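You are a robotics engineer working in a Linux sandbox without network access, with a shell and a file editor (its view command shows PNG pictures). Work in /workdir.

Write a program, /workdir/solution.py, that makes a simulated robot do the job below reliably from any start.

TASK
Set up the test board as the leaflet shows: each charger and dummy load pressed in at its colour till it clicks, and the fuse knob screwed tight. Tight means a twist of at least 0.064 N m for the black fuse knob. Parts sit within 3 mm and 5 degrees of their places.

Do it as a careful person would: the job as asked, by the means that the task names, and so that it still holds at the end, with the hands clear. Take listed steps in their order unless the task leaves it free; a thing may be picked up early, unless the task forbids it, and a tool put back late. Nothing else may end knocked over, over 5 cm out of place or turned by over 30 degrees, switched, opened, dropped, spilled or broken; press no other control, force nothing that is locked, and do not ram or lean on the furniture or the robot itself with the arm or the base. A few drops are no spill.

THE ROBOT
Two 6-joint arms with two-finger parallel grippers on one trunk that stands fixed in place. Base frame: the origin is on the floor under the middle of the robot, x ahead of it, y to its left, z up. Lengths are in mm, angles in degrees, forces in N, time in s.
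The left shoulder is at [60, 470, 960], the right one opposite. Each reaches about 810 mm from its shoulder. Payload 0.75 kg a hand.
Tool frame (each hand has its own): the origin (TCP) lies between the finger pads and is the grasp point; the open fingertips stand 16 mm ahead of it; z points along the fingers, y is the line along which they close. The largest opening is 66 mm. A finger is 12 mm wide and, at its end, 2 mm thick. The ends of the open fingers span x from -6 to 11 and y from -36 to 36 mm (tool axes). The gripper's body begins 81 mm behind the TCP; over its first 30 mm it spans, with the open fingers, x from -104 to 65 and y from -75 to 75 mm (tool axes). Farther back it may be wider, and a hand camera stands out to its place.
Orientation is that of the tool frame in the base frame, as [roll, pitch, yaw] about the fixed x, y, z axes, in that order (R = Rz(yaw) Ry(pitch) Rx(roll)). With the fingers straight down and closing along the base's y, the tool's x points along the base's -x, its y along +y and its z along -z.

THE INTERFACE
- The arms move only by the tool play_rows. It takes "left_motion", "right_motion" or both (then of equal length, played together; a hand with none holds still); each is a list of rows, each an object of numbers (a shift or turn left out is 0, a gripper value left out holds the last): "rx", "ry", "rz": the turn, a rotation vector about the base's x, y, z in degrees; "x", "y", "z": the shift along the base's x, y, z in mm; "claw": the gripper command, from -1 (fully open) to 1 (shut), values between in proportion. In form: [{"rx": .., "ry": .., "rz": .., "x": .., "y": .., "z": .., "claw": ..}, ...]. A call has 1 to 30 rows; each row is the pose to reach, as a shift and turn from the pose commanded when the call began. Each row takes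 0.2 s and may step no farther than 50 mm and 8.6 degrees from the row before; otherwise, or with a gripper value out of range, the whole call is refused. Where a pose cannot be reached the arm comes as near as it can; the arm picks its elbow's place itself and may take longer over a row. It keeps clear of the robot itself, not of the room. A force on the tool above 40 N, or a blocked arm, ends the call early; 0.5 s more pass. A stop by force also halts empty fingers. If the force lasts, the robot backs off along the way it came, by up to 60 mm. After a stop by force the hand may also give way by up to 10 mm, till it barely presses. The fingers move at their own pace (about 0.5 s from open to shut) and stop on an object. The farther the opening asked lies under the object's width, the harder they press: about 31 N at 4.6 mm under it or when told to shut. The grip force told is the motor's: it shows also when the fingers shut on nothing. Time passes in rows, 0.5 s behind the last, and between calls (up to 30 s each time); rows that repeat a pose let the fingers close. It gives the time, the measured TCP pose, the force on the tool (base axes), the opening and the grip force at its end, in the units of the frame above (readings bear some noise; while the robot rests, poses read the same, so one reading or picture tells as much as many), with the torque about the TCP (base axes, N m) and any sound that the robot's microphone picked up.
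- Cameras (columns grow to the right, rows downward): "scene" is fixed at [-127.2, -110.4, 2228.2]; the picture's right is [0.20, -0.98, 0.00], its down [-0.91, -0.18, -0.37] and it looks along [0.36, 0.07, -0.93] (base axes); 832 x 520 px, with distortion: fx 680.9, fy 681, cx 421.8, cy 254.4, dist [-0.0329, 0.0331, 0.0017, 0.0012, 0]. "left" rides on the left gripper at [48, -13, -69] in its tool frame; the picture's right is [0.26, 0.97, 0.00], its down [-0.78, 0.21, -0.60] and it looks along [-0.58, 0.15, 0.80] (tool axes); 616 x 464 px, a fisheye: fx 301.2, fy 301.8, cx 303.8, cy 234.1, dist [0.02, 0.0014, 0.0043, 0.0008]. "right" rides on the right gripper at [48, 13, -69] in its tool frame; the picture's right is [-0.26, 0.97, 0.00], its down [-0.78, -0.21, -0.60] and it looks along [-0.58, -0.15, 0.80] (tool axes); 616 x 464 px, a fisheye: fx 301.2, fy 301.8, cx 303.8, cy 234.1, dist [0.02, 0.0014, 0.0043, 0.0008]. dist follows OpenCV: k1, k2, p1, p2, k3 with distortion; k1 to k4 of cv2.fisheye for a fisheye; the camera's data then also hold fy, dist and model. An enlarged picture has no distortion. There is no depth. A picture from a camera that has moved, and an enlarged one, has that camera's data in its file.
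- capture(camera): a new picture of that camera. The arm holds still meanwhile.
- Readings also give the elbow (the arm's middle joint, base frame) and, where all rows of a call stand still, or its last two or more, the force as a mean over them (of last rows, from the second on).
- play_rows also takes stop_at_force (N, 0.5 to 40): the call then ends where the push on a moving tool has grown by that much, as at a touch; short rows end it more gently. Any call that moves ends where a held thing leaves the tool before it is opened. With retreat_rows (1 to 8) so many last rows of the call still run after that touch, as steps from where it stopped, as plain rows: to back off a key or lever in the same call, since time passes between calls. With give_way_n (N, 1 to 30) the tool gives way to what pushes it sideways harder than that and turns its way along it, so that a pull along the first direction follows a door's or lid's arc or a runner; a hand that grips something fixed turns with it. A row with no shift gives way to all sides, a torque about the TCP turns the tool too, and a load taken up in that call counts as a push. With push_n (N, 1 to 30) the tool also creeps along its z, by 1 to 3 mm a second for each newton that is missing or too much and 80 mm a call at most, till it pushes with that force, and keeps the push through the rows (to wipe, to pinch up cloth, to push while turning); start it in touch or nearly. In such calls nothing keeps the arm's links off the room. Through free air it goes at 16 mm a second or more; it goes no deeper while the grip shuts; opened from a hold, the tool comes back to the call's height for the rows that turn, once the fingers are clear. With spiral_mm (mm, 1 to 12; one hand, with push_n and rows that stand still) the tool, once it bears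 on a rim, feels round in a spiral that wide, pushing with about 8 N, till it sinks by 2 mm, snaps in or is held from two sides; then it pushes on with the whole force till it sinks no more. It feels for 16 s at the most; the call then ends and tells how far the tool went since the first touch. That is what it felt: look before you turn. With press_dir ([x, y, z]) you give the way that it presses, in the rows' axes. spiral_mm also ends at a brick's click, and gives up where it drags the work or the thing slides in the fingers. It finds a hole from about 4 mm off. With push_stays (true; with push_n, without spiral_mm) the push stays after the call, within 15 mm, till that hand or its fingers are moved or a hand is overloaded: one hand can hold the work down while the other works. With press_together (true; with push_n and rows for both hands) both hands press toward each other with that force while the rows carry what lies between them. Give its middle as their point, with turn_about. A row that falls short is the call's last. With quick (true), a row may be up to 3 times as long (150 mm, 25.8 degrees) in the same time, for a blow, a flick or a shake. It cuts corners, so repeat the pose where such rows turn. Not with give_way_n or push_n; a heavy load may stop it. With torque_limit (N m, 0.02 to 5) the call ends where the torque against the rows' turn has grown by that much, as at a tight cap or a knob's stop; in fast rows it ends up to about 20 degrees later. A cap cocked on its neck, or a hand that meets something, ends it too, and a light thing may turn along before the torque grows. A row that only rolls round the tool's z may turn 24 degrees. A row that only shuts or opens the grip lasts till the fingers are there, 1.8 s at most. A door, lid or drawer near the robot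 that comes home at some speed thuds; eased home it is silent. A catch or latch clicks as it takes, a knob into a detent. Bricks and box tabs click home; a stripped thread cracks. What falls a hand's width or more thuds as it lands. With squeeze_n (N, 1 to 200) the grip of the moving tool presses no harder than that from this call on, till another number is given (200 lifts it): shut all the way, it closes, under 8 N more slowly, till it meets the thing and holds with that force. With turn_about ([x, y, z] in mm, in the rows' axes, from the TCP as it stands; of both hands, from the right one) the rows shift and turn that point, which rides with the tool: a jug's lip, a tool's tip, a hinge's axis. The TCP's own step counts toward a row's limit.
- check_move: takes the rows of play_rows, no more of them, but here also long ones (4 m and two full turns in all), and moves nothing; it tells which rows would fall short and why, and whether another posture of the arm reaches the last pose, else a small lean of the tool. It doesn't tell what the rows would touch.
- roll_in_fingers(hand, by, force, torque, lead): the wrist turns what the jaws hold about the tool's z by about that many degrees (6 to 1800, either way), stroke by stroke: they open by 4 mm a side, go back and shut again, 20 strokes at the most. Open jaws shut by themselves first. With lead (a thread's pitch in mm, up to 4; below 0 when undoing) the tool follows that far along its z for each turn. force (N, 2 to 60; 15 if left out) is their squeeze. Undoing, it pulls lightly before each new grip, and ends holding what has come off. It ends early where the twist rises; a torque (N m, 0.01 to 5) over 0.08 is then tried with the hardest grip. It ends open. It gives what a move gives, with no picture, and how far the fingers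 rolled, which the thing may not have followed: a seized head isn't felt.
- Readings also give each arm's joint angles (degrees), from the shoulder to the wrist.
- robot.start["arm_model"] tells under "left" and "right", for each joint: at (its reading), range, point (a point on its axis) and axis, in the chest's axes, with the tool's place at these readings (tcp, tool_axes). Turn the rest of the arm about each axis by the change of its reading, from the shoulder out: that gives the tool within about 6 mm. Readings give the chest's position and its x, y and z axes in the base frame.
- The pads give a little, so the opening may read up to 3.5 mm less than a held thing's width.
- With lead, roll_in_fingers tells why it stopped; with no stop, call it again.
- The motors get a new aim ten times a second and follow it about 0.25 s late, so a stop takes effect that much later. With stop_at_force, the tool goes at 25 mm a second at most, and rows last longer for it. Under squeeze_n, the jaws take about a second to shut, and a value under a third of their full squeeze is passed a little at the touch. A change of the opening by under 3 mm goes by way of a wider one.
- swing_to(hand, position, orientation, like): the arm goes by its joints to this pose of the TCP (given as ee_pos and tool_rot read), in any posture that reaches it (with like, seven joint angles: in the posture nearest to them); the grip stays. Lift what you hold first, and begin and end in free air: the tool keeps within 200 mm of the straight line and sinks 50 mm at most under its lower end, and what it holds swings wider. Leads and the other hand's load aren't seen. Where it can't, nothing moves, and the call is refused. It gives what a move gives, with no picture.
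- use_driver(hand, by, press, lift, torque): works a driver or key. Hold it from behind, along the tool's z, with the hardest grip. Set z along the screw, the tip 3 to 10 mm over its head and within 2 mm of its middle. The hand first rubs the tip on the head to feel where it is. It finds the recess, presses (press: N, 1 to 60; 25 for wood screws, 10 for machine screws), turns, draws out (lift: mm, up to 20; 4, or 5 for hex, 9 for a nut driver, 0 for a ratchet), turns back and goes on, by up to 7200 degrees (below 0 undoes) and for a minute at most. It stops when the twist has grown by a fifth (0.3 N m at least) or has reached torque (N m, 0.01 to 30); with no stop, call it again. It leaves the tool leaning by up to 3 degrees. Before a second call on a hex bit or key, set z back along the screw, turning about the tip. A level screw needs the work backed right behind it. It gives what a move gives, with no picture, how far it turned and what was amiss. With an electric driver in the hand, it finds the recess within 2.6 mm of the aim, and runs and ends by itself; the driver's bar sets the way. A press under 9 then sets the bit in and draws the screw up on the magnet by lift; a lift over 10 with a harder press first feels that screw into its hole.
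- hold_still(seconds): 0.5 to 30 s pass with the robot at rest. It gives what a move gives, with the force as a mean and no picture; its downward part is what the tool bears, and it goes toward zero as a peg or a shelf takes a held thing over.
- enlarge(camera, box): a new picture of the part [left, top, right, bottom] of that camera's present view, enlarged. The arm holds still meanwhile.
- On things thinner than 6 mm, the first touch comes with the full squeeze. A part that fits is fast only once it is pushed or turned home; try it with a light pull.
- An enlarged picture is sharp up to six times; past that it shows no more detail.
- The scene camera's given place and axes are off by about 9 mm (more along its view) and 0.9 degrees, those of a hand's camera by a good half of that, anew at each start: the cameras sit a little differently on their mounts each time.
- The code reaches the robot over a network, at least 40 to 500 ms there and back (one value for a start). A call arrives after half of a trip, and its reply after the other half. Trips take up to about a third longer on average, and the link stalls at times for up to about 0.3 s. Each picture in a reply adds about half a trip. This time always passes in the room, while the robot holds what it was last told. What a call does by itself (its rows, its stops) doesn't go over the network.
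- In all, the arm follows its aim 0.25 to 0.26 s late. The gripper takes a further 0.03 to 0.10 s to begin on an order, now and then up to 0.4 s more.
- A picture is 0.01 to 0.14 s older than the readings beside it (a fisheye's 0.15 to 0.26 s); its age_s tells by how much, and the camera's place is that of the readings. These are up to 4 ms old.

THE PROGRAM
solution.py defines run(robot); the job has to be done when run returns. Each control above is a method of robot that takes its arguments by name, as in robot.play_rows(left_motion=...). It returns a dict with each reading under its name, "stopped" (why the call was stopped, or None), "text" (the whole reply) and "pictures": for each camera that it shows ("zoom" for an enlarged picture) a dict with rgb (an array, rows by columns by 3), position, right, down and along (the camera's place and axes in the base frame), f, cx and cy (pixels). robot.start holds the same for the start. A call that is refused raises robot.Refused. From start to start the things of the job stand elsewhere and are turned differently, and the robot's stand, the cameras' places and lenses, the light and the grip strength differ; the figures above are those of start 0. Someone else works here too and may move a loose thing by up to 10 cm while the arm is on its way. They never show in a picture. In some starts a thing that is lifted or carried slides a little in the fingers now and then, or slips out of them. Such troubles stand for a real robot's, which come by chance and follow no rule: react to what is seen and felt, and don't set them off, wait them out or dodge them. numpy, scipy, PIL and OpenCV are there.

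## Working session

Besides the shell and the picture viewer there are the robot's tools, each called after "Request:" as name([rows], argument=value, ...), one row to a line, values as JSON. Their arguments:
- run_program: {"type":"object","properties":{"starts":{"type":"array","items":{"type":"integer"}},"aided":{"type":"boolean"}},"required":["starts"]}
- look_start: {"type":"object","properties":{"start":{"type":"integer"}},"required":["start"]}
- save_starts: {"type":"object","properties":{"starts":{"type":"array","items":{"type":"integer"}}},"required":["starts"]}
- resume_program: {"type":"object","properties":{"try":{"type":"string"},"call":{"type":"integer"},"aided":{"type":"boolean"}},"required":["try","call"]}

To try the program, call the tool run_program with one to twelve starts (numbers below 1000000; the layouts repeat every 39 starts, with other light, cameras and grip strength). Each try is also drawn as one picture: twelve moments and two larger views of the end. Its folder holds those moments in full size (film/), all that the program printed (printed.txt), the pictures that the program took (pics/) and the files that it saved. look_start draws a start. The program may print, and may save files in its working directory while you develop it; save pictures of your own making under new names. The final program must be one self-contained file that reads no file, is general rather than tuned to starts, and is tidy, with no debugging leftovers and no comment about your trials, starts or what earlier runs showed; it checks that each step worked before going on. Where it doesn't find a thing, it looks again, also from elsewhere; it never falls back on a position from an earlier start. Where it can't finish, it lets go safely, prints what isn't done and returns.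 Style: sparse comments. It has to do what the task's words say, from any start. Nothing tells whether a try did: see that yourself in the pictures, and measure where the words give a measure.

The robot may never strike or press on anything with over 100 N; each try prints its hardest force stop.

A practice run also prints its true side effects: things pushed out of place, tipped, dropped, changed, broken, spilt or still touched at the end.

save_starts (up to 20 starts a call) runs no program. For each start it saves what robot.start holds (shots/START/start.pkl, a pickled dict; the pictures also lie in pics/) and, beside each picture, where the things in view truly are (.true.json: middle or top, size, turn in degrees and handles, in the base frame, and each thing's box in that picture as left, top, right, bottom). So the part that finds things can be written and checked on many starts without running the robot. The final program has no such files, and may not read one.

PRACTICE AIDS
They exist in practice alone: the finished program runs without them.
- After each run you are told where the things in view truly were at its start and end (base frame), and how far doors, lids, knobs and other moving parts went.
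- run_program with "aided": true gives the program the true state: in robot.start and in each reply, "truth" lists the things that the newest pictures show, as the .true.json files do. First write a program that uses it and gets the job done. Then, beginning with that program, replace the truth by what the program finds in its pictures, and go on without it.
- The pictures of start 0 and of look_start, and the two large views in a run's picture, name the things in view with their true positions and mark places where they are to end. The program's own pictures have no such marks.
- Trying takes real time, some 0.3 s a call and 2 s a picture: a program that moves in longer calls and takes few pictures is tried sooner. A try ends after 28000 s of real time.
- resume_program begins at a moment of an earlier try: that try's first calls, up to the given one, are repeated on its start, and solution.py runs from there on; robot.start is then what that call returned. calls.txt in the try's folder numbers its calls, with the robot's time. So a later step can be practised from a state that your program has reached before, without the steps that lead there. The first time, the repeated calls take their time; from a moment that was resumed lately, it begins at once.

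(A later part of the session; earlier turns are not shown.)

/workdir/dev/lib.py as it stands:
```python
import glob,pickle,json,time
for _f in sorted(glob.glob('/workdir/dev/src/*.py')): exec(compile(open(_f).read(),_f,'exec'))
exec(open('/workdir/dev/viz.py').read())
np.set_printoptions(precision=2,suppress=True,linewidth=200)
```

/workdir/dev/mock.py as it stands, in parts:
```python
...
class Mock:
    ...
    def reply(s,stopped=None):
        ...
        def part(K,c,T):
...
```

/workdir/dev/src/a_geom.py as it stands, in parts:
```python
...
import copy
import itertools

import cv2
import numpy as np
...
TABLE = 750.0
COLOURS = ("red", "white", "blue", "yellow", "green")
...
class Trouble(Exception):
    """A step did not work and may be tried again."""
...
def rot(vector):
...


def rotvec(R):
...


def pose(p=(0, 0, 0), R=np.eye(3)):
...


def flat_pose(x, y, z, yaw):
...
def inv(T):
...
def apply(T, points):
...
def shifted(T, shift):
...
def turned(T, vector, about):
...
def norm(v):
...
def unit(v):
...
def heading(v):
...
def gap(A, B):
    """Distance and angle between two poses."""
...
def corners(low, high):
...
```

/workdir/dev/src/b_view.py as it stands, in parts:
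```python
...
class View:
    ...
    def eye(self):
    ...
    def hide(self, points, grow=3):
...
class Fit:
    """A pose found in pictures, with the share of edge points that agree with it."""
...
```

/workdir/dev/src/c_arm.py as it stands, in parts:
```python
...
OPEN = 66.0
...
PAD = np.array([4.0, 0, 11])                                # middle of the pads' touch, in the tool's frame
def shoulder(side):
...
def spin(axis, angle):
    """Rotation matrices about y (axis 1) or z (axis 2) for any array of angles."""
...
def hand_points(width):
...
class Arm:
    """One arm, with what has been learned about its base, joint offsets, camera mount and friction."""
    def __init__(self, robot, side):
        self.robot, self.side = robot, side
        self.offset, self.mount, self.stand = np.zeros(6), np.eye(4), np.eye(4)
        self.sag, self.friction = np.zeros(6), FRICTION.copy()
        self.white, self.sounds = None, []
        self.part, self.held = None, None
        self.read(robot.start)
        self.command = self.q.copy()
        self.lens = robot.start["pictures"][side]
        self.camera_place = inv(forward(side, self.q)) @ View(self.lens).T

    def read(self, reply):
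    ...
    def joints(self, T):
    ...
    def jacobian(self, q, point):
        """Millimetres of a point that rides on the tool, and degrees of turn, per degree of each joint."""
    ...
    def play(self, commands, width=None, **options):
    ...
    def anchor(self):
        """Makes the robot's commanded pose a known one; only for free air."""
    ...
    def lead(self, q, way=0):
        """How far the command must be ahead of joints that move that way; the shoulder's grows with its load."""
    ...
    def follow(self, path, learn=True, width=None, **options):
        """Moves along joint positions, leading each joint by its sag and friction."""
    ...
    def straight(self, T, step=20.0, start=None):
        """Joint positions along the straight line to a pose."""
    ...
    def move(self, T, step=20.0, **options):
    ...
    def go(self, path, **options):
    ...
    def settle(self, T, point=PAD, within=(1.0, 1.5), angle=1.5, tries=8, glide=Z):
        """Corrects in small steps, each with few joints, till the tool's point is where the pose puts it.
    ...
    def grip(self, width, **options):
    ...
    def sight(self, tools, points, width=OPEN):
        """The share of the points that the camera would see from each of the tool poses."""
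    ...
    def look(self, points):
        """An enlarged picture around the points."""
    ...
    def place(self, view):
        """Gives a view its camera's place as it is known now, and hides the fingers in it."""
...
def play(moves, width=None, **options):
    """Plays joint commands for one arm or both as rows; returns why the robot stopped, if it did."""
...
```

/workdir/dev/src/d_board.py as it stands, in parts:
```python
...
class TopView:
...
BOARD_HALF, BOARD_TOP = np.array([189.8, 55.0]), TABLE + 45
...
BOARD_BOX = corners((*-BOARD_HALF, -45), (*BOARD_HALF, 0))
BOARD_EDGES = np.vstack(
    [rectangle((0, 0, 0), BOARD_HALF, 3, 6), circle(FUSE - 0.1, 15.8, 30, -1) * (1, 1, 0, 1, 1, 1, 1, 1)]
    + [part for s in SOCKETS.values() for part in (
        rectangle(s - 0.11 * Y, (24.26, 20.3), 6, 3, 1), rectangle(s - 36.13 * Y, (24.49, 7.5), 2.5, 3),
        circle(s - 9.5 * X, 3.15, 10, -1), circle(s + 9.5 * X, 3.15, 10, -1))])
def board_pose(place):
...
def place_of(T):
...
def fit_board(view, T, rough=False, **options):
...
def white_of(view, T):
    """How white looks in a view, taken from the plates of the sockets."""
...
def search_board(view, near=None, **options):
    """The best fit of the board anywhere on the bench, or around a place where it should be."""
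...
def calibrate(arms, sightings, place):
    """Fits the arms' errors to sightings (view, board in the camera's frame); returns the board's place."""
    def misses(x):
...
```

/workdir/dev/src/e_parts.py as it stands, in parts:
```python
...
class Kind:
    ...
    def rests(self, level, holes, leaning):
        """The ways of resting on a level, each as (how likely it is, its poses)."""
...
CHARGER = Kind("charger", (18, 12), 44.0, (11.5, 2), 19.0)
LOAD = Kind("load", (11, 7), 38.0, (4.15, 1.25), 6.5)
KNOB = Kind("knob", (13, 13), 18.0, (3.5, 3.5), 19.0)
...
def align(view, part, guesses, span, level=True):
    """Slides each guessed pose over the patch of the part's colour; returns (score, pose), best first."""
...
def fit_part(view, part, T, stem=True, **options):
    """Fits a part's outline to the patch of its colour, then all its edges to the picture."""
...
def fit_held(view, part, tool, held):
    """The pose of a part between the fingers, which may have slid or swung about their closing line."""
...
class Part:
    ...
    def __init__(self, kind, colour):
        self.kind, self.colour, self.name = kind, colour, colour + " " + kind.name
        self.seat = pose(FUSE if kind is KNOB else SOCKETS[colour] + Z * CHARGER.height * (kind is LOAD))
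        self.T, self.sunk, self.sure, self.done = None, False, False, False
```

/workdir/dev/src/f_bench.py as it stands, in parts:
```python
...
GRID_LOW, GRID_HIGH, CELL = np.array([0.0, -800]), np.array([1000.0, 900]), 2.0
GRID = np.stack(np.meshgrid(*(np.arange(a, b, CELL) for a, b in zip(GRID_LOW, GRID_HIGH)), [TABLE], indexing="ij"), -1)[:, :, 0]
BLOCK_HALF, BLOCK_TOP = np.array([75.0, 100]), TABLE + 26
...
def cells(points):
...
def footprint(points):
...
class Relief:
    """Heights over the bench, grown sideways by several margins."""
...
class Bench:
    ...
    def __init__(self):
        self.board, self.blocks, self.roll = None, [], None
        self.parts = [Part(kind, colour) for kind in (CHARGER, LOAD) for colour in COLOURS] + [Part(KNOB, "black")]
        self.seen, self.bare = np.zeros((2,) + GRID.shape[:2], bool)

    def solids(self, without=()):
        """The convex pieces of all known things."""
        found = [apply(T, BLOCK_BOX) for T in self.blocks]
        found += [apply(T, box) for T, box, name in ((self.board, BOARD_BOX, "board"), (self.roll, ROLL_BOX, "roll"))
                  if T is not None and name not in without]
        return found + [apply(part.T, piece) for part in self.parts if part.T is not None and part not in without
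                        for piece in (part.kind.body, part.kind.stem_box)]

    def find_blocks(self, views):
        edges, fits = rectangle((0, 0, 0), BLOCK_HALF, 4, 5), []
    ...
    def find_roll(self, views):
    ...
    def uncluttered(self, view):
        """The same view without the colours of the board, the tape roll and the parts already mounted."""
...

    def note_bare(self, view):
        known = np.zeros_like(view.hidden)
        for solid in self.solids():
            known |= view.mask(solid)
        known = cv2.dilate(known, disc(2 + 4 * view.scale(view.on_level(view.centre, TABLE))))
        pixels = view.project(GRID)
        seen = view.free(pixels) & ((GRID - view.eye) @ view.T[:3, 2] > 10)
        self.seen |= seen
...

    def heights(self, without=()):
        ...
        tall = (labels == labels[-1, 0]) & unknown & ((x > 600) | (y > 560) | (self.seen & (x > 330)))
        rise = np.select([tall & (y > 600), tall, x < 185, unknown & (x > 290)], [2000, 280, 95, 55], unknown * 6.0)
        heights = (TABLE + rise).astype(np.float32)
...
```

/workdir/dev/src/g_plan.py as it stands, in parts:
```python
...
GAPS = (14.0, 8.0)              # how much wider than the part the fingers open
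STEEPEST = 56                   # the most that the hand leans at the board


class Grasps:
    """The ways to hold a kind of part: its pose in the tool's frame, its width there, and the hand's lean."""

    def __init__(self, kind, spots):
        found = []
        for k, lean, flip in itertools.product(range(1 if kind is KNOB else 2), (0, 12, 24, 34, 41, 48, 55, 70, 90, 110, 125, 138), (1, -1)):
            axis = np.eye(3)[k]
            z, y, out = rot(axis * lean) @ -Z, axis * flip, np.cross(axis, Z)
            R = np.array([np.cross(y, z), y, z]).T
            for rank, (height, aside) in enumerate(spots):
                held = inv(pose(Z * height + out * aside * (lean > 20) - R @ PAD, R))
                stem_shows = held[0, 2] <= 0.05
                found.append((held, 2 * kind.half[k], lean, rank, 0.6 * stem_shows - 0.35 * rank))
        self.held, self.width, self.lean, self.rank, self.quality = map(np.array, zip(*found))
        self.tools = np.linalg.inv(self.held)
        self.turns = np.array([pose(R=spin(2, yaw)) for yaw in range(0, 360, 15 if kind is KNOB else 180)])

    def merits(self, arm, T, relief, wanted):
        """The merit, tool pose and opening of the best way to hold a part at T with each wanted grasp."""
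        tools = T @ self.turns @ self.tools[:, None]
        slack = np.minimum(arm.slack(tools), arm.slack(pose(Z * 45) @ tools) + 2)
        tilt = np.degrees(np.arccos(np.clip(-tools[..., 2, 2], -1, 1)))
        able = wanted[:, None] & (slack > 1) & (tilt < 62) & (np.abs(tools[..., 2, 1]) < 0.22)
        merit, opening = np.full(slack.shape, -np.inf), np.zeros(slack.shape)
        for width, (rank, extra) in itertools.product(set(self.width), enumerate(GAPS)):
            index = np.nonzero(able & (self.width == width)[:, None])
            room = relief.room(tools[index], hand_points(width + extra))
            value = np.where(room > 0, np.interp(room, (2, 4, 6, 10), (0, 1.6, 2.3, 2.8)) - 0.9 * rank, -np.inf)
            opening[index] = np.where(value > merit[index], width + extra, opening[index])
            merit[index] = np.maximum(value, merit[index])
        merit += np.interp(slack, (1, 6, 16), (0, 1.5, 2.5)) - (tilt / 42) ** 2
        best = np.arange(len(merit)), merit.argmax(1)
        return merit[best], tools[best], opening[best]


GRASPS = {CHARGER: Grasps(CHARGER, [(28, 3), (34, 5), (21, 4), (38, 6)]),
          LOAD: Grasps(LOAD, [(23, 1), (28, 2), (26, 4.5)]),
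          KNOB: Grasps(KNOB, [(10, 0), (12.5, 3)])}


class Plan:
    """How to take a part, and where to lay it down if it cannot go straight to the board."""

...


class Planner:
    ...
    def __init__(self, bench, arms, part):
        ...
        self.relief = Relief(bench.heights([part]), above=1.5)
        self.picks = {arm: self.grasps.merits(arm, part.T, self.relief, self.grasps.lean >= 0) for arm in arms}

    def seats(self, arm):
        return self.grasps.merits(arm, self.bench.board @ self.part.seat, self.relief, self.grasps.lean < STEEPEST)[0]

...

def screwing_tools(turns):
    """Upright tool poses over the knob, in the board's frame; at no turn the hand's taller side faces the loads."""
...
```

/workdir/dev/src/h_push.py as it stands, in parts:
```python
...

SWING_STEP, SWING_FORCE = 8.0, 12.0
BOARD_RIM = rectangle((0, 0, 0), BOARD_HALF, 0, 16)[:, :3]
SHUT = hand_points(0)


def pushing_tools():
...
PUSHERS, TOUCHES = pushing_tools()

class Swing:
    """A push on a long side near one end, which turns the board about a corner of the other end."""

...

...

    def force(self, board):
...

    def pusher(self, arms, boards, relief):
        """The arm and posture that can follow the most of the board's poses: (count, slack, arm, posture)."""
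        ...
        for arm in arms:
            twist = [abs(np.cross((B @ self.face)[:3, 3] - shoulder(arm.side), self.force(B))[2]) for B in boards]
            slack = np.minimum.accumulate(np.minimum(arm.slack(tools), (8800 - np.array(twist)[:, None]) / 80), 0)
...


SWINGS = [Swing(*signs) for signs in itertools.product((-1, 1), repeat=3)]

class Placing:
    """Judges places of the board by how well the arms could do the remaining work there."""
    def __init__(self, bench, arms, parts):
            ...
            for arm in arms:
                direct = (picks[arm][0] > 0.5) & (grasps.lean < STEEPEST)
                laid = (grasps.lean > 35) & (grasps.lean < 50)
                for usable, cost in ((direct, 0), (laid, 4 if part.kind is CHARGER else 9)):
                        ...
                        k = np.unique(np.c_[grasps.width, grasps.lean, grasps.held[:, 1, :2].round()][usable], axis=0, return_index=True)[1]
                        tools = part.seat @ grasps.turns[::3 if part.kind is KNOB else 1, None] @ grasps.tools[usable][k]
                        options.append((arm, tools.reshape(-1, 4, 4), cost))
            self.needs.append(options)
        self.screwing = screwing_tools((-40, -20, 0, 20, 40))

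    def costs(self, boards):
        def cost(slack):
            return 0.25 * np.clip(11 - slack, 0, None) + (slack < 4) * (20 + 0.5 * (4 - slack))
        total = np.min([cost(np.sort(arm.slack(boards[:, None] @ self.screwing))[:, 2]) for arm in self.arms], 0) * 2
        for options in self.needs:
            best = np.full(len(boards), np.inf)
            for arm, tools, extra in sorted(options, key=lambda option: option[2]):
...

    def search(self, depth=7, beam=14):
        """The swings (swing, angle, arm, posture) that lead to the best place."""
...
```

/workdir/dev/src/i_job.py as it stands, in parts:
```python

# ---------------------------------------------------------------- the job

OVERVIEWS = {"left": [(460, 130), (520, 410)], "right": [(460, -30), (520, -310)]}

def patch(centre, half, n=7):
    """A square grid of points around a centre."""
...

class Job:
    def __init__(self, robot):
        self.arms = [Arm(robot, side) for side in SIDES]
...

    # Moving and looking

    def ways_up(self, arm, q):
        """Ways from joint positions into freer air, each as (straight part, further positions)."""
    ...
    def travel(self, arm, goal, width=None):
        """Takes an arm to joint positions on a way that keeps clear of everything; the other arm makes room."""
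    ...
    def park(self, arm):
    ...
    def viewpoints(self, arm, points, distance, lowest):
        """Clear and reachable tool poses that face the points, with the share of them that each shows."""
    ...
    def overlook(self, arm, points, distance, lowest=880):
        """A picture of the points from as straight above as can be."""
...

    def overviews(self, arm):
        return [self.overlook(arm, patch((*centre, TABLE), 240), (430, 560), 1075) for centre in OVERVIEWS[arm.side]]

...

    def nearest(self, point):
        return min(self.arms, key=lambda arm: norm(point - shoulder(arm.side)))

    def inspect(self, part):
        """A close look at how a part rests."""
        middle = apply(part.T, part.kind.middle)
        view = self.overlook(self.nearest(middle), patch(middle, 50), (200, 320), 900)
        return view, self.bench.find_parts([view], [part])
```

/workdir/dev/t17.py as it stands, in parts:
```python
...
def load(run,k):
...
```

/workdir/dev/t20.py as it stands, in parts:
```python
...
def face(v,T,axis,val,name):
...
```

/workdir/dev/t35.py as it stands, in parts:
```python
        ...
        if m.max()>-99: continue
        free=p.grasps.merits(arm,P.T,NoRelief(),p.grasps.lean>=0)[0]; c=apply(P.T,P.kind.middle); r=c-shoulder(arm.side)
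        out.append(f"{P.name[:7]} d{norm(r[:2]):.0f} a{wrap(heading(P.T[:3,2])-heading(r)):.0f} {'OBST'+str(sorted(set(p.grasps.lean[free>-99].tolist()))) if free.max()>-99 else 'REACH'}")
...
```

View /workdir/v/a.png

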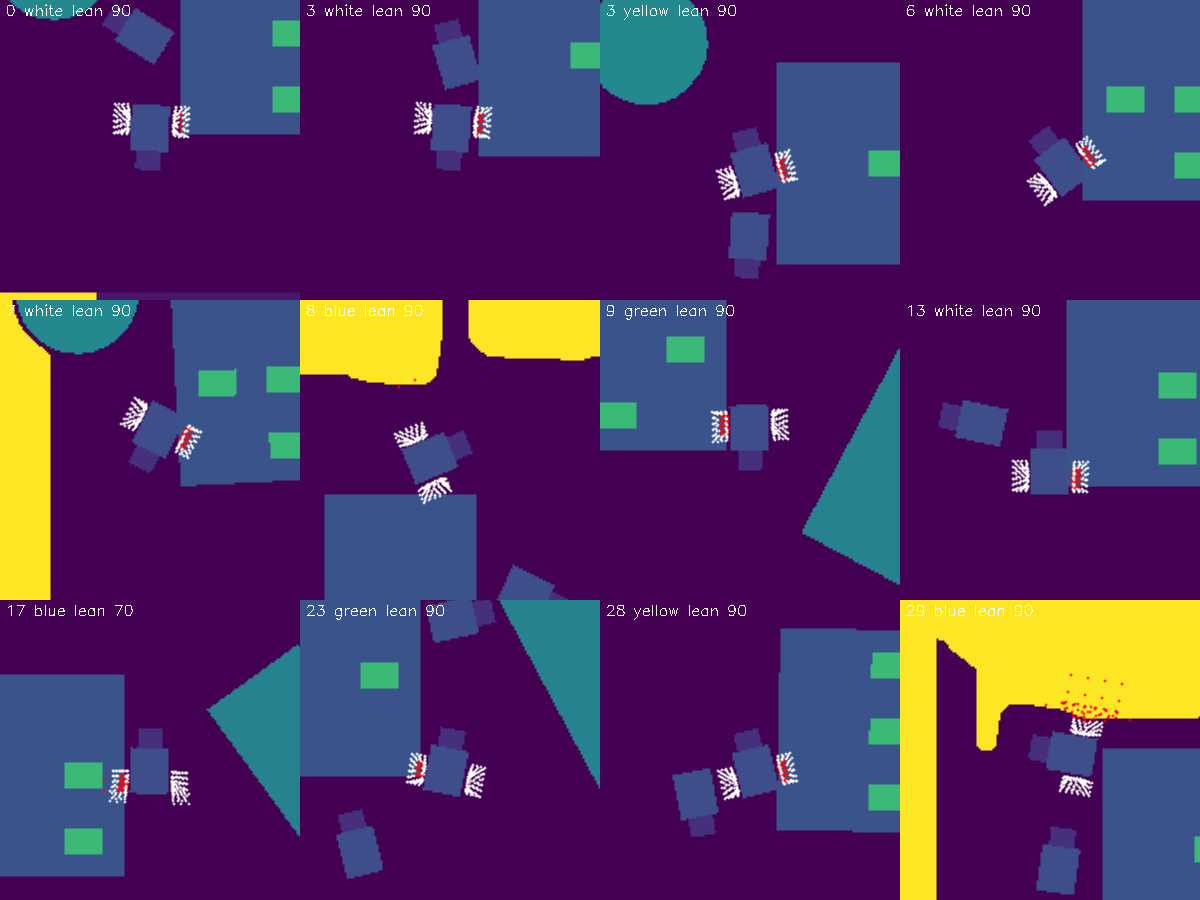

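```bash
cd /workdir/dev; python3 - <<'E'
s=open('src/g_plan.py').read()
a=s.index('class Grasps:'); b=s.index('class Plan:')
s=s[:a]+'''class Grasps:
    """The ways to hold a kind of part. Those that don't fit the board serve to move the part to a better place."""

    def __init__(self, kind, spots):
        self.kind, found = kind, []
        for axis, lean, flip in itertools.product([X, Y][:1 if kind is KNOB else 2], LEANS, (1, -1)):
            for rank, (height, aside) in enumerate(spots):
                point = Z * height + np.cross(axis, Z) * aside * (lean > 20)
                for skew in (0, -12, 12, -22, 22) if rank < 2 and lean > 30 else (0,):
                    fits = lean < STEEPEST and height > kind.height * 0.45 and not skew
                    found.append(self.entry(axis * flip, rot(axis * lean) @ -Z, point, skew, fits, lean, 0.35 * rank + abs(skew) / 9))
        if kind is CHARGER:
            for lean, flip, aside, skew in itertools.product((0, -20, 20, -35, 35, -48, 48), (1, -1), (0, -8, 8), (0, -15, 15)):
                z = rot(Z * lean) @ -Y
                point = np.array([aside, 9 + abs(lean) / 18, kind.height / 2])
                found.append(self.entry(Z * flip, z, point, skew, False, 90, 2 + abs(aside) / 12 + abs(skew) / 9))
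        self.held, self.taking, self.width, self.span, self.fits, self.lean, self.quality = map(np.array, zip(*found))
        self.holding = np.linalg.inv(self.held)
        self.turns = np.array([pose(R=spin(2, yaw)) for yaw in range(0, 360, 15 if kind is KNOB else 180)])

    def entry(self, y, z, point, skew, fits, lean, flaw):
        """A skewed hand turns the lying part as the fingers close."""
        R = np.array([np.cross(y, z), y, z]).T
        tool = pose(point - R @ PAD, R)
        taking = turned(tool, skew * (Y if y[2] else np.cross(y, Z)), point)
        width, span = (2 * np.abs(apply(inv(T), self.kind.body)[:, 1]).max() for T in (tool, taking))
        stem_shows = tool[2, 0] <= 0.05
        return inv(tool), taking, round(width), round(span), fits, lean, 0.6 * stem_shows - flaw

    def merits(self, arm, T, relief, wanted, taking=False):
        """For each wanted grasp of a part at T: the merit, tool pose and opening of the best way to apply it."""
        chosen = np.nonzero(wanted)[0]
        tools = T @ self.turns @ (self.taking if taking else self.holding)[chosen, None]
        spans = (self.span if taking else self.width)[chosen]
        tilt = np.degrees(np.arccos(np.clip(-tools[..., 2, 2], -1, 1)))
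        able = (tilt < 62) & (np.abs(tools[..., 2, 1]) < 0.22)
        slack, opening, merit = np.zeros(able.shape), np.zeros(able.shape), np.full(able.shape, -np.inf)
        slack[able] = np.minimum(arm.slack(tools[able]), arm.slack(pose(Z * 45) @ tools[able]) + 2)
        for span, (rank, extra) in itertools.product(set(spans), enumerate(GAPS)):
            index = np.nonzero((slack > 1) & (spans == span)[:, None] & (merit < 2 - rank) & (span + extra < OPEN + 3))
            room = relief.room(tools[index], hand_points(span + extra))
            value = np.where(room > 0, np.interp(room, (2, 4, 6, 10), (0, 1.6, 2.3, 2.8)) - 0.9 * rank, -np.inf)
            opening[index] = np.where(value > merit[index], min(span + extra, OPEN), opening[index])
            merit[index] = np.maximum(value, merit[index])
        merit += np.interp(slack, (1, 6, 16), (0, 1.5, 2.5)) - (tilt / 42) ** 2
        out = np.full(len(wanted), -np.inf), np.zeros((len(wanted), 4, 4)), np.zeros(len(wanted))
        for whole, values in zip(out, (merit, tools, opening)):
            whole[chosen] = values[np.arange(len(chosen)), merit.argmax(1)]
        return out


GRASPS = {CHARGER: Grasps(CHARGER, [(28, 3), (34, 5), (21, 4), (38, 6), (13, 4), (7, 5)]),
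          LOAD: Grasps(LOAD, [(23, 1), (26, 4), (29, 2)]),
          KNOB: Grasps(KNOB, [(10, 0), (12.5, 3), (6, 2)])}


'''+s[b:]
s=s.replace('STEEPEST = 56                   # the most that the hand leans at the board','LEANS = (0, 12, 24, 34, 41, 48, 55, 70, 90, 110, 125, 135, 143)     # of the hand against the part\'s axis\nSTEEPEST = 56                   # the most that the hand leans at the board')
s=s.replace("self.grasps.lean >= 0) for arm in arms}","self.grasps.lean >= 0, True) for arm in arms}")
s=s.replace("self.relief, self.grasps.lean < STEEPEST)[0]","self.relief, self.grasps.fits)[0]")
open('src/g_plan.py','w').write(s)

s=open('src/h_push.py').read()
a=s.index('class Swing:'); b=s.index('    def pusher(')
s=s[:a]+'''class Push:
    """A push on a side of the board which turns it about a pivot, by so many degrees a step; all in the board's frame."""

    def __init__(self, spot, force, pivot, rate):
        inward = -np.sign(spot) * np.isclose(np.abs(spot), BOARD_HALF)
        self.face, self.force = flat_pose(*spot, 0, heading(inward)), np.r_[force, 0]
        self.pivot, self.rate = np.r_[pivot, 0], rate

    def boards(self, start, steps):
        return start @ np.array([turned(np.eye(4), Z * self.rate * step, self.pivot) for step in steps])

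'''+s[b:]
s=s.replace("self.force(B))[2])","B[:3, :3] @ self.force)[2])")
s=s.replace('''SWINGS = [Swing(*signs) for signs in itertools.product((-1, 1), repeat=3)]''','''# A push near an end of a long side swings the board about a corner of its other end, with little force.
PUSHES = [Push((end * 160, side * BOARD_HALF[1]), (-3.5 * end * corner * side, -12 * side), BOARD_HALF * (-end, corner), -8 * side * end)
          for end, side, corner in itertools.product((-1, 1), repeat=3)]
PUSHES += [Push((end * BOARD_HALF[0], 0), (-20 * end, 0), (0, 1e5), -0.014 * end) for end in (-1, 1)]''')
s=s.replace("SWING_STEP, SWING_FORCE = 8.0, 12.0\n","")
s=s.replace("direct = (picks[arm][0] > 0.5) & (grasps.lean < STEEPEST)","direct = (picks[arm][0] > 0.5) & grasps.fits")
s=s.replace("laid = (grasps.lean > 35) & (grasps.lean < 50)","laid = (grasps.lean > 35) & (grasps.lean < 50) & grasps.fits & (grasps.width == grasps.width.max())")
s=s.replace("grasps.tools[usable]","grasps.holding[usable]")
a=s.index('    def search(')
s=s[:a]+'''    def search(self, depth=9, beam=16):
        """The cost of the best place within reach, and the pushes (push, steps, arm, posture) that lead there."""
        mounted = [part for part in self.bench.parts if part.done]
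        heights = self.bench.heights(["board"] + mounted)
        relief, free = Relief(heights, (8,), 5), ndimage.distance_transform_edt(heights < TABLE + 3) * CELL
        best = self.costs(self.bench.board[None])[0] - 2, []
        front, known = [(self.bench.board, [])], set()
        for level in range(1, depth + 1):
            found = []
            for (board, route), push in itertools.product(front if best[0] > 3 * level else [], PUSHES):
                boards = push.boards(board, range(6))
                room = free[cells(BOARD_RIM @ np.swapaxes(boards[:, :3, :3], 1, 2) + boards[:, None, :3, 3])]
                count = np.minimum.accumulate(np.all(room >= np.minimum(room[0] - 2, 12), 1)).sum()
                count, _, arm, posture = push.pusher(self.arms, boards[:count], relief) if count > 1 else (0,) * 4
                for k in range(1, count):
                    key = tuple(np.round(place_of(boards[k]) / (12, 16, 6)))
                    if key not in known:
                        known.add(key)
                        found.append((boards[k], route + [(push, k, arm, posture)]))
            if not found:
                break
            boards = np.array([board for board, _ in found])
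            costs = self.costs(boards) + 3 * level
            if costs.min() < best[0]:
                best = costs.min(), found[costs.argmin()][1]
            central = boards[:, 0, 3] + 0.5 * np.abs(boards[:, 1, 3])
            front = [found[k] for k in sorted({*np.argsort(costs)[:beam], *np.argsort(central)[:beam]})]
        return best
'''
open('src/h_push.py','w').write(s)
E
sed -i 's/SWINGS/PUSHES/; s/{a:.0f}/{a}/' t34.py; sed -i 's/p.grasps.lean>=0)/p.grasps.lean>=0,True)/' t35.py t36.py; python3 t35.py; (python3 t34.py $(seq 0 2 38) > o1.txt 2>&1 &  python3 t34.py $(seq 1 2 38) > o2.txt 2>&1; wait); cat o1.txt o2.txt | sort -n | tr -s ' '
```

```text
15 black k d670 a145 OBST[34, 41, 48, 55]
20 blue ch d625 a179 OBST[34, 41, 48, 55, 70]
26 blue ch d721 a105 OBST[90]
29 blue ch d549 a-93 OBST[34, 41, 48, 55, 70, 90, 110, 125, 135, 143]
34 blue ch d731 a-25 REACH
38 black k d691 a-55 OBST[135, 143]
 ~~~~~^^^^
 ~~~~~^^^^
 print(s,place_of(b.board).round(),round(c0),'->',place_of(B).round(),round(c),' '.join(f"{PUSHES.index(sw)}{arm.side[0]}{a}" for sw,a,arm,k in steps),round(time.time()-t),end=' | ')
 print(s,place_of(b.board).round(),round(c0),'->',place_of(B).round(),round(c),' '.join(f"{PUSHES.index(sw)}{arm.side[0]}{a}" for sw,a,arm,k in steps),round(time.time()-t),end=' | ')
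 File "/workdir/dev/t34.py", line 6, in <module>
 File "/workdir/dev/t34.py", line 6, in <module>
OverflowError: cannot convert float infinity to integer
OverflowError: cannot convert float infinity to integer
Traceback (most recent call last):
Traceback (most recent call last):
```

```bash
cd /workdir/dev; sed -i 's/(grasps.width == grasps.width.max())/(grasps.width == 2 * part.kind.half[0])/' src/h_push.py; (python3 t34.py $(seq 0 2 38) > o1.txt 2>&1 &  python3 t34.py $(seq 1 2 38) > o2.txt 2>&1; wait); cat o1.txt o2.txt | sort -n | tr -s ' '; python3 - <<'E'
import json,glob
seen={}
for f in glob.glob('/workdir/shots/*/pics/*.true.json')+glob.glob('/workdir/runs/*/pics/*.true.json'):
    for t in json.load(open(f))['things']:
        if 'charger' not in t['name'] and 'load' not in t['name'] and t['centre'][2]<950: seen.setdefault(t['name'],(t['centre'],t.get('size'),t.get('foot_top_z')))
for k,v in seen.items(): print(k,v)
E
```

```text
0 [ 406. 100. -117.] 90 -> [ 431. -8. -165.] 15 7r1 0l5 4 | 8 (17) (17) 2 10 8 10 11 11 11 11 10
1 [552. -7. -12.] 302 -> [384. 16. -44.] 71 1r2 2l5 1r5 2l4 1r5 4r1 7l3 8l2 3l1 8 | 11 11 (17) (18) (-inf) 10 11 11 11 11 10 12
2 [ 405. 38. -131.] 29 -> [ 434. -39. -155.] 7 0l3 1 | 8 9 9 (17) 9 9 10 11 11 11 11 4
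3 [524. 17. 157.] 71 -> [469. 51. 149.] 20 5l4 6r5 6 | 7 (15) (13) (17) 7 9 8 8 9 9 9 11
4 [618. 36. 16.] 404 -> [478. 41. -56.] 117 1r3 2l4 1r5 2l4 1r5 7l1 1l1 7l2 8l5 8 | 11 (17) (14) 11 9 6 8 9 9 10 10 12
5 [ 511. 68. -173.] 98 -> [424. 79. 163.] 20 6r2 5l5 6r5 1l1 4 | 8 (19) 7 (19) 6 7 8 9 10 10 8 9
6 [ 534. -16. -160.] 105 -> [ 477. -48. -152.] 15 6r4 5l5 5 | 7 (13) (14) 9 9 7 10 11 11 11 11 9
7 [470. 137. -1.] 119 -> [287. 60. -89.] 16 0l2 7l4 7l2 6l3 6 | 11 (13) 7 11 11 8 10 11 11 11 11 8
8 [414. 79. -28.] 110 -> [314. 112. -76.] 27 5r1 1l2 7l5 6 | 8 11 (17) (19) 11 (-inf) 7 9 11 11 10 13
9 [469. 61. 152.] 7 -> [469. 61. 152.] 5 1 | 8 10 5 7 (17) 9 9 10 10 10 10 5
10 [520. -13. -84.] 32 -> [520. -13. -84.] 30 13 | 11 (18) (15) 6 (17) (16) (15) 8 10 11 10 23
11 [518. -5. -78.] 74 -> [463. -9. -62.] 14 2l2 6 | 11 6 (16) (16) 8 8 9 10 10 11 10 11
12 [ 460. 79. -174.] 24 -> [ 444. -2. -166.] 13 0l1 5l2 5 | 7 8 (19) 10 7 7 9 11 11 11 10 10
13 [473. -2. -70.] 22 -> [446. -6. -62.] 16 2l1 8 | 11 (17) (16) (18) 8 8 9 10 11 11 10 15
14 [566. -2. 68.] 109 -> [399. -0. 36.] 33 0r1 1r4 1r2 2l1 2l5 1r3 15 | 11 5 (13) (14) 11 11 11 11 11 10 (14) 20
15 [547. 21. 25.] 179 -> [365. -79. 57.] 33 2r3 1r4 2r3 1r4 7l1 2r4 4r3 11 | (16) (19) (12) (15) 11 11 11 11 11 11 (-inf) 20
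16 [ 522. 20. -176.] 168 -> [ 458. -31. -160.] 19 5l1 6r4 5l5 6 | (17) 8 (16) 9 9 8 10 11 11 11 10 11
17 [ 504. -15. -144.] 22 -> [ 473. -59. -136.] 19 6r3 5l4 9 | 9 (18) (16) (19) 7 8 10 11 11 11 9 15
18 [518. -14. 32.] 146 -> [404. 18. -56.] 25 1r5 2l3 7l1 1r5 7l2 6l1 8l3 10 | 11 8 (14) 11 10 9 10 10 11 11 10 14
19 [448. 23. 178.] 69 -> [ 438. -31. -166.] 10 5l2 3 | 6 8 (15) 9 7 8 10 11 11 11 10 7
20 [512. 1. 12.] 206 -> [324. -36. 76.] 30 1r5 2l5 7l1 2r4 4r5 8r2 11 | 9 (17) (14) (19) 11 11 11 11 11 11 (-inf) 19
21 [568. 98. 164.] 282 -> [568. 98. 164.] 280 1 | (-inf) (13) 9 (19) 11 (-inf) (14) (17) (16) (15) (16) 13
22 [ 449. 91. -175.] 23 -> [431. 39. 169.] 8 0l2 2 | 8 10 (17) 11 11 7 9 10 10 11 10 6
23 [521. 22. 28.] 145 -> [ 340. -118. 68.] 40 2r2 1r4 2l4 1r3 7l1 7l1 2l3 3r1 4r4 10 | (-inf) (17) (16) (18) (17) 11 11 11 11 11 9 20
24 [ 445. -26. -143.] 35 -> [ 472. -74. -127.] 13 5r2 5 | (19) 7 (16) 7 6 8 10 11 11 11 11 8
25 [ 459. -42. -149.] 5 -> [ 459. -42. -149.] 3 1 | 6 8 (18) 8 8 8 10 10 11 11 11 4
26 [595. 68. 50.] 150 -> [507. -14. 58.] 99 1r5 2l4 1r3 2l5 13 | 6 7 (-inf) (17) 10 11 10 11 10 7 (14) 17
27 [494. 92. 147.] 26 -> [450. 70. 155.] 17 9l1 5l4 6r3 5 | 9 (19) 8 (20) 11 8 6 9 9 9 10 10
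28 [ 569. 16. -144.] 70 -> [413. 85. 168.] 17 6r5 5l5 6r5 0l1 6 | 10 6 10 (17) 11 6 8 9 10 11 10 9
29 [ 503. 34. -136.] 77 -> [ 450. -23. -160.] 22 6r4 5l3 0l2 9 | 7 (18) (-inf) (18) 9 8 10 11 11 11 11 17
30 [523. -5. -87.] 31 -> [523. -5. -87.] 29 14 | 11 5 (15) (19) (17) (16) (16) 7 9 10 10 22
31 [475. 58. 177.] 96 -> [ 436. -7. -167.] 16 5l4 6r2 6 | 8 (19) (17) 10 6 7 9 11 11 11 11 11
32 [434. -1. 37.] 112 -> [400. 9. 29.] 92 1r1 2l1 1r1 8 | (16) (16) (14) 11 6 11 11 11 11 10 (15) 16
33 [ 519. 2. -174.] 146 -> [ 442. -56. -158.] 18 5l2 6r5 5l5 7 | 7 7 (14) (19) 10 9 9 11 11 11 10 12
34 [503. -28. 173.] 76 -> [456. 23. 157.] 14 5l3 6r5 5 | (16) 9 (-inf) 11 7 8 9 10 10 11 11 8
35 [406. -8. 145.] 31 -> [416. 74. 169.] 4 3r3 1 | 9 8 11 11 11 7 9 10 11 11 10 3
36 [464. -50. 148.] 35 -> [470. -23. 156.] 13 3r1 5 | (18) 6 (13) 11 (20) 9 10 10 11 11 11 12
37 [461. 92. 164.] 37 -> [ 431. -13. -164.] 4 5l4 1 | 6 9 10 2 10 8 10 11 11 11 9 3
38 [502. 77. 159.] 81 -> [426. 51. 167.] 20 5l5 6r4 7 | 9 5 6 (16) 11 8 8 10 11 11 (-inf) 11
test board ([524.0, 17.0, 772.0], [380.0, 110.0, 45.0], [750.0, 795.0])
black fuse knob ([703.0, -240.0, 769.0], [26.0, 26.0, 37.0], [750.0, 787.0])
packing tape roll ([680.0, 507.0, 774.0], [120.0, 120.0, 48.0], [750.0, 798.0])
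small flat box lid ([713.0, 531.0, 784.0], None, None)
```

```bash
cd /workdir/dev; python3 - <<'E'
s=open('src/g_plan.py').read()
s=s.replace('''class Grasps:
''','''def rate(arm, tools, spans, relief):
    """How good it is to bring the hand down to tool poses around things of these spans, and how far to open it."""
    tilt = np.degrees(np.arccos(np.clip(-tools[..., 2, 2], -1, 1)))
    able = (tilt < 64) & (np.abs(tools[..., 2, 1]) < 0.22)
    slack, opening, merit = np.zeros(able.shape), np.zeros(able.shape), np.full(able.shape, -np.inf)
    slack[able] = np.minimum(arm.slack(tools[able]), arm.slack(pose(Z * 45) @ tools[able]) + 2)
    for span, (rank, extra) in itertools.product(np.unique(spans), enumerate(GAPS)):
        index = np.nonzero((slack > 1) & (spans == span) & (merit < 2 - rank) & (span + extra < OPEN + 3))
        room = relief.room(tools[index], hand_points(span + extra))
        value = np.where(room > 0, np.interp(room, (2, 4, 6, 10), (0, 1.6, 2.3, 2.8)) - 0.9 * rank, -np.inf)
        opening[index] = np.where(value > merit[index], min(span + extra, OPEN), opening[index])
        merit[index] = np.maximum(value, merit[index])
    return merit + np.interp(slack, (1, 6, 16), (0, 1.5, 2.5)) - (tilt / 42) ** 2, opening


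class Grasps:
''')
a=s.index('    def merits('); b=s.index('GRASPS = {')
s=s[:a]+'''    def merits(self, arm, T, relief, wanted, taking=False, near=None):
        """For each wanted grasp of a part at T: the merit, tool pose and opening of the best way to apply it."""
        chosen = np.nonzero(wanted)[0]
        tools = T @ self.turns @ (self.taking if taking else self.holding)[chosen, None]
        merit, opening = rate(arm, tools, (self.span if taking else self.width)[chosen, None], relief)
        if near is not None:
            merit -= 1.5 * norm(norm(tools[..., :3, :3] - near[:3, :3]))
        out = np.full(len(wanted), -np.inf), np.zeros((len(wanted), 4, 4)), np.zeros(len(wanted))
        for whole, values in zip(out, (merit, tools, opening)):
            whole[chosen] = values[np.arange(len(chosen)), merit.argmax(1)]
        return out


'''+s[b:]
a=s.index('class Plan:'); b=s.index('def screwing_tools')
s=s[:a]+'''@dataclass
class Plan:
    """How to take a part; onward rates each grasp for what follows, which may be a stopover on the bench."""
    merit: float
    arm: Arm = None
    grasp: int = 0
    tool: np.ndarray = None
    opening: float = 0.0
    onward: np.ndarray = None
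    stopover: np.ndarray = None


class Planner:
    """Chooses grasps for one part among the things as they stand."""

    def __init__(self, bench, arms, part, near=None):
        self.bench, self.arms, self.part, self.grasps = bench, arms, part, GRASPS[part.kind]
        self.relief = Relief(bench.heights([part]), above=1.5)
        self.picks = {arm: self.grasps.merits(arm, part.T, self.relief, self.grasps.lean >= 0, True, near) for arm in arms}

    def seats(self, arm):
        return self.grasps.merits(arm, self.bench.board @ self.part.seat, self.relief, self.grasps.fits)[0]

    def best(self, arm, onward, stopover=None):
        merit, tools, openings = self.picks[arm]
        total = merit + onward + self.grasps.quality - self.part.misses
        k = total.argmax()
        return Plan(total[k], arm, k, tools[k], openings[k], onward, stopover)

    def direct(self):
        return max((self.best(arm, self.seats(arm)) for arm in self.arms), key=lambda plan: plan.merit)

    def stopovers(self, random, count, upright=False):
        """Poses in which the part would rest well clear of everything else."""
        kind = self.part.kind
        free = ndimage.distance_transform_edt(self.relief.layers[..., 0] < TABLE + 4) * CELL
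        free[(GRID[..., 0] < 280) | (GRID[..., 0] > 640) | (np.abs(GRID[..., 1]) > 480)] = 0
        spots = GRID[free >= min(60, free.max() - 8)]
        for spot in spots[random.integers(len(spots), size=count)]:
            axis = Z if upright else Y if kind is not KNOB and random.random() < 0.3 else X
            R = spin(2, random.uniform(0, 360)) @ rot(90 * axis)
            yield pose(spot - R @ kind.middle + Z * (R[2] @ kind.middle - (kind.hull @ R[2]).min()), R)

    def indirect(self, random, count=160):
        """The best way to lay the part down so that it can then be taken to the board."""
        grasps, plans = self.grasps, [Plan(-np.inf)]
        seats = {arm: self.seats(arm) for arm in self.arms}
        for T in self.stopovers(random, count // 3 if self.part.kind is KNOB else count):
            later = max((grasps.merits(arm, T, self.relief, seats[arm] > -np.inf)[0] + seats[arm] + grasps.quality).max()
                        for arm in self.arms)
            for arm in self.arms if later > -np.inf else []:
                laying = grasps.merits(arm, T, self.relief, self.picks[arm][0] > -np.inf)[0]
                plans.append(self.best(arm, laying + 1.5 * later, T))
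        return max(plans, key=lambda plan: plan.merit)

    def target(self, arm, poses):
        """The best of the poses for the part as the arm now holds it, with the opening to let go of it; or None."""
        poses = (np.array(poses)[:, None] @ self.grasps.turns).reshape(-1, 4, 4)
        tools = poses @ inv(arm.held)
        merit, opening = rate(arm, tools, np.array(arm.span), self.relief)
        k = np.argmax(merit - 0.5 * norm(norm(tools[:, :3, :3] - arm.tool[:3, :3])))
        return (poses[k], opening[k]) if merit[k] > -np.inf else None


'''+s[b:]
s=s.replace(" - self.part.misses"," - self.bench.misses.get((self.part, arm), 0)")
open('src/g_plan.py','w').write(s)

s=open('src/a_geom.py').read().replace("import itertools\n","import itertools\nfrom dataclasses import dataclass\n"); open('src/a_geom.py','w').write(s)
s=open('src/c_arm.py').read().replace("self.part, self.held = None, None","self.part, self.held, self.span = None, None, 0.0"); open('src/c_arm.py','w').write(s)
s=open('src/f_bench.py').read()
s=s.replace('''        self.seen, self.bare = np.zeros((2,) + GRID.shape[:2], bool)
''','''        self.seen, self.bare = np.zeros((2,) + GRID.shape[:2], bool)
        self.clutter, self.misses = 280, {}

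    def mounted(self):
        return [part for part in self.parts if part.done]

    def set_board(self, T):
        for part in self.mounted():
            part.T = T @ inv(self.board) @ part.T
        self.board = T
''').replace("[2000, 280, 95, 55]","[2000, self.clutter, 95, 55]")
open('src/f_bench.py','w').write(s)

s=open('src/h_push.py').read()
a=s.index('    def pusher('); b=s.index('# A push near an end')
s=s[:a].rstrip()+'\n\n\n'+s[b:]
s=s.replace('''        self.screwing = screwing_tools((-40, -20, 0, 20, 40))
''','''        self.screwing = screwing_tools((-40, -20, 0, 20, 40))
        heights = bench.heights(["board"] + bench.mounted())
        self.relief, self.free = Relief(heights, (8,), 5), ndimage.distance_transform_edt(heights < TABLE + 3) * CELL
        heights[:] = 0
        for part in bench.mounted():
            heights[footprint(apply(part.T, part.kind.body))] = apply(part.T, part.kind.body)[:, 2].max()
        self.allowed = {push: Relief(heights, (14,), 14).room(bench.board @ push.face @ PUSHERS, SHUT) > 0 for push in PUSHES}
''')
a=s.index('    def search(')
s=s[:a]+'''    def pusher(self, push, board, steps):
        """How many of the steps the board has room for and a hand can follow: (steps, slack, arm, posture)."""
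        boards = push.boards(board, range(steps + 1))
        room = self.free[cells(BOARD_RIM @ np.swapaxes(boards[:, :3, :3], 1, 2) + boards[:, None, :3, 3])]
        faces = boards[np.minimum.accumulate(np.all(room >= np.minimum(room[0] - 2, 12), 1))] @ push.face
        options, tools = [(0, 0, None, 0)], faces[:, None] @ PUSHERS
        for arm in self.arms if len(faces) > 1 else []:
            twist = np.abs(np.cross(faces[:, :3, 3] - shoulder(arm.side), boards[:len(faces), :3, :3] @ push.force)[:, 2:])
            slack = np.minimum.accumulate(np.minimum(arm.slack(tools), (8800 - twist) / 80), 0) * self.allowed[push]
            order = np.argsort(-(np.clip(slack, 0, 12) * (slack > 5)).sum(0) + PUSHERS[:, 2, 2])
            for k in [k for k in order[:10] if slack[1, k] > 5]:
                clear = self.relief.room(np.array([tools[:, k], faces @ pose(-X * STANDOFF) @ PUSHERS[k]]), SHUT[::2]).min(0) > 0
                last = int(np.minimum.accumulate(clear & (slack[:, k] > 5)).sum()) - 1
                options.append((last, min(slack[last, k], 12) - 8 * PUSHERS[k, 2, 2], arm, k))
        return max(options, key=lambda option: option[:2])

    def search(self, depth=9, beam=16):
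        """The cost of the best place within reach, and the route of (push, steps) that leads there."""
        best = self.costs(self.bench.board[None])[0] - 2, []
        front, known = [(self.bench.board, [])], set()
        for level in range(1, depth + 1):
            found = []
            for (board, route), push in itertools.product(front if best[0] > 3 * level else [], PUSHES):
                for k, moved in enumerate(push.boards(board, range(self.pusher(push, board, 5)[0] + 1))):
                    key = tuple(np.round(place_of(moved) / (12, 16, 6)))
                    if k and key not in known:
                        known.add(key)
                        found.append((moved, route + [(push, k)]))
            if not found:
                break
            boards = np.array([board for board, _ in found])
            costs = self.costs(boards) + 3 * level
            if costs.min() < best[0]:
                best = costs.min(), found[costs.argmin()][1]
            central = boards[:, 0, 3] + 0.5 * np.abs(boards[:, 1, 3])
            front = [found[k] for k in sorted({*np.argsort(costs)[:beam], *np.argsort(central)[:beam]})]
        return best
'''
s=s.replace("SHUT = hand_points(0)\n","SHUT = hand_points(0)\nSTANDOFF = 9.0\n")
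open('src/h_push.py','w').write(s)

s=open('src/i_job.py').read()
a=s.index('    def overviews(')
s=s[:a]+'''    def nearest(self, point):
        holding = [arm for arm in self.arms if arm.part is not None]
        return min(holding or self.arms, key=lambda arm: norm(point - shoulder(arm.side)))

    def overview(self, centre, half=240):
        centre = np.r_[centre[:2], TABLE]
        return self.overlook(self.nearest(centre), patch(centre, half), (half * 1.1 + 165, half * 1.1 + 295), 820 + half)

    def sight_board(self, arm, count):
        """Looks at the board from postures that differ as much as can be."""
        points = apply(self.bench.board, BOARD_BOX * (1.15, 1.6, 1))
        T, shown = self.viewpoints(arm, apply(self.bench.board, BOARD_EDGES[::12, :3]), (230, 350), 940)
        Q = arm.joints(T[shown >= np.quantile(shown, 0.6)])
        chosen, found = [np.argmax(norm(Q - Q.mean(0)))], []
        while len(chosen) < count + 3:
            chosen.append(np.argmax(np.min([norm((Q - Q[k]) * (2, 1.5, 1, 1.5, 1.5, 0.7)) for k in chosen], 0)))
        for k in sorted(chosen[:count], key=lambda k: Q[k, 5]) + chosen[count:]:
            if len(found) < count:
                self.travel(arm, Q[k], OPEN)
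                view = arm.look(points)
                fit = search_board(view, place_of(self.bench.board), sigma=(30, 30, 15, 5, 5, 5))
                if fit.share > 0.7 and fit.count > 200:
                    view.white = arm.white = white_of(view, fit.T)
                    found.append((view, inv(view.T) @ fit.T))
        if len(found) < 3:
            raise Trouble("the board could not be seen well")
        return found

    def prepare(self):
        """Finds the board, learns from it how the arms and their cameras truly stand, and finds everything else."""
        bench, sightings = self.bench, []
        for arm in self.arms:
            arm.anchor()
        views = [self.overview(centre) for centre in OVERVIEWS]
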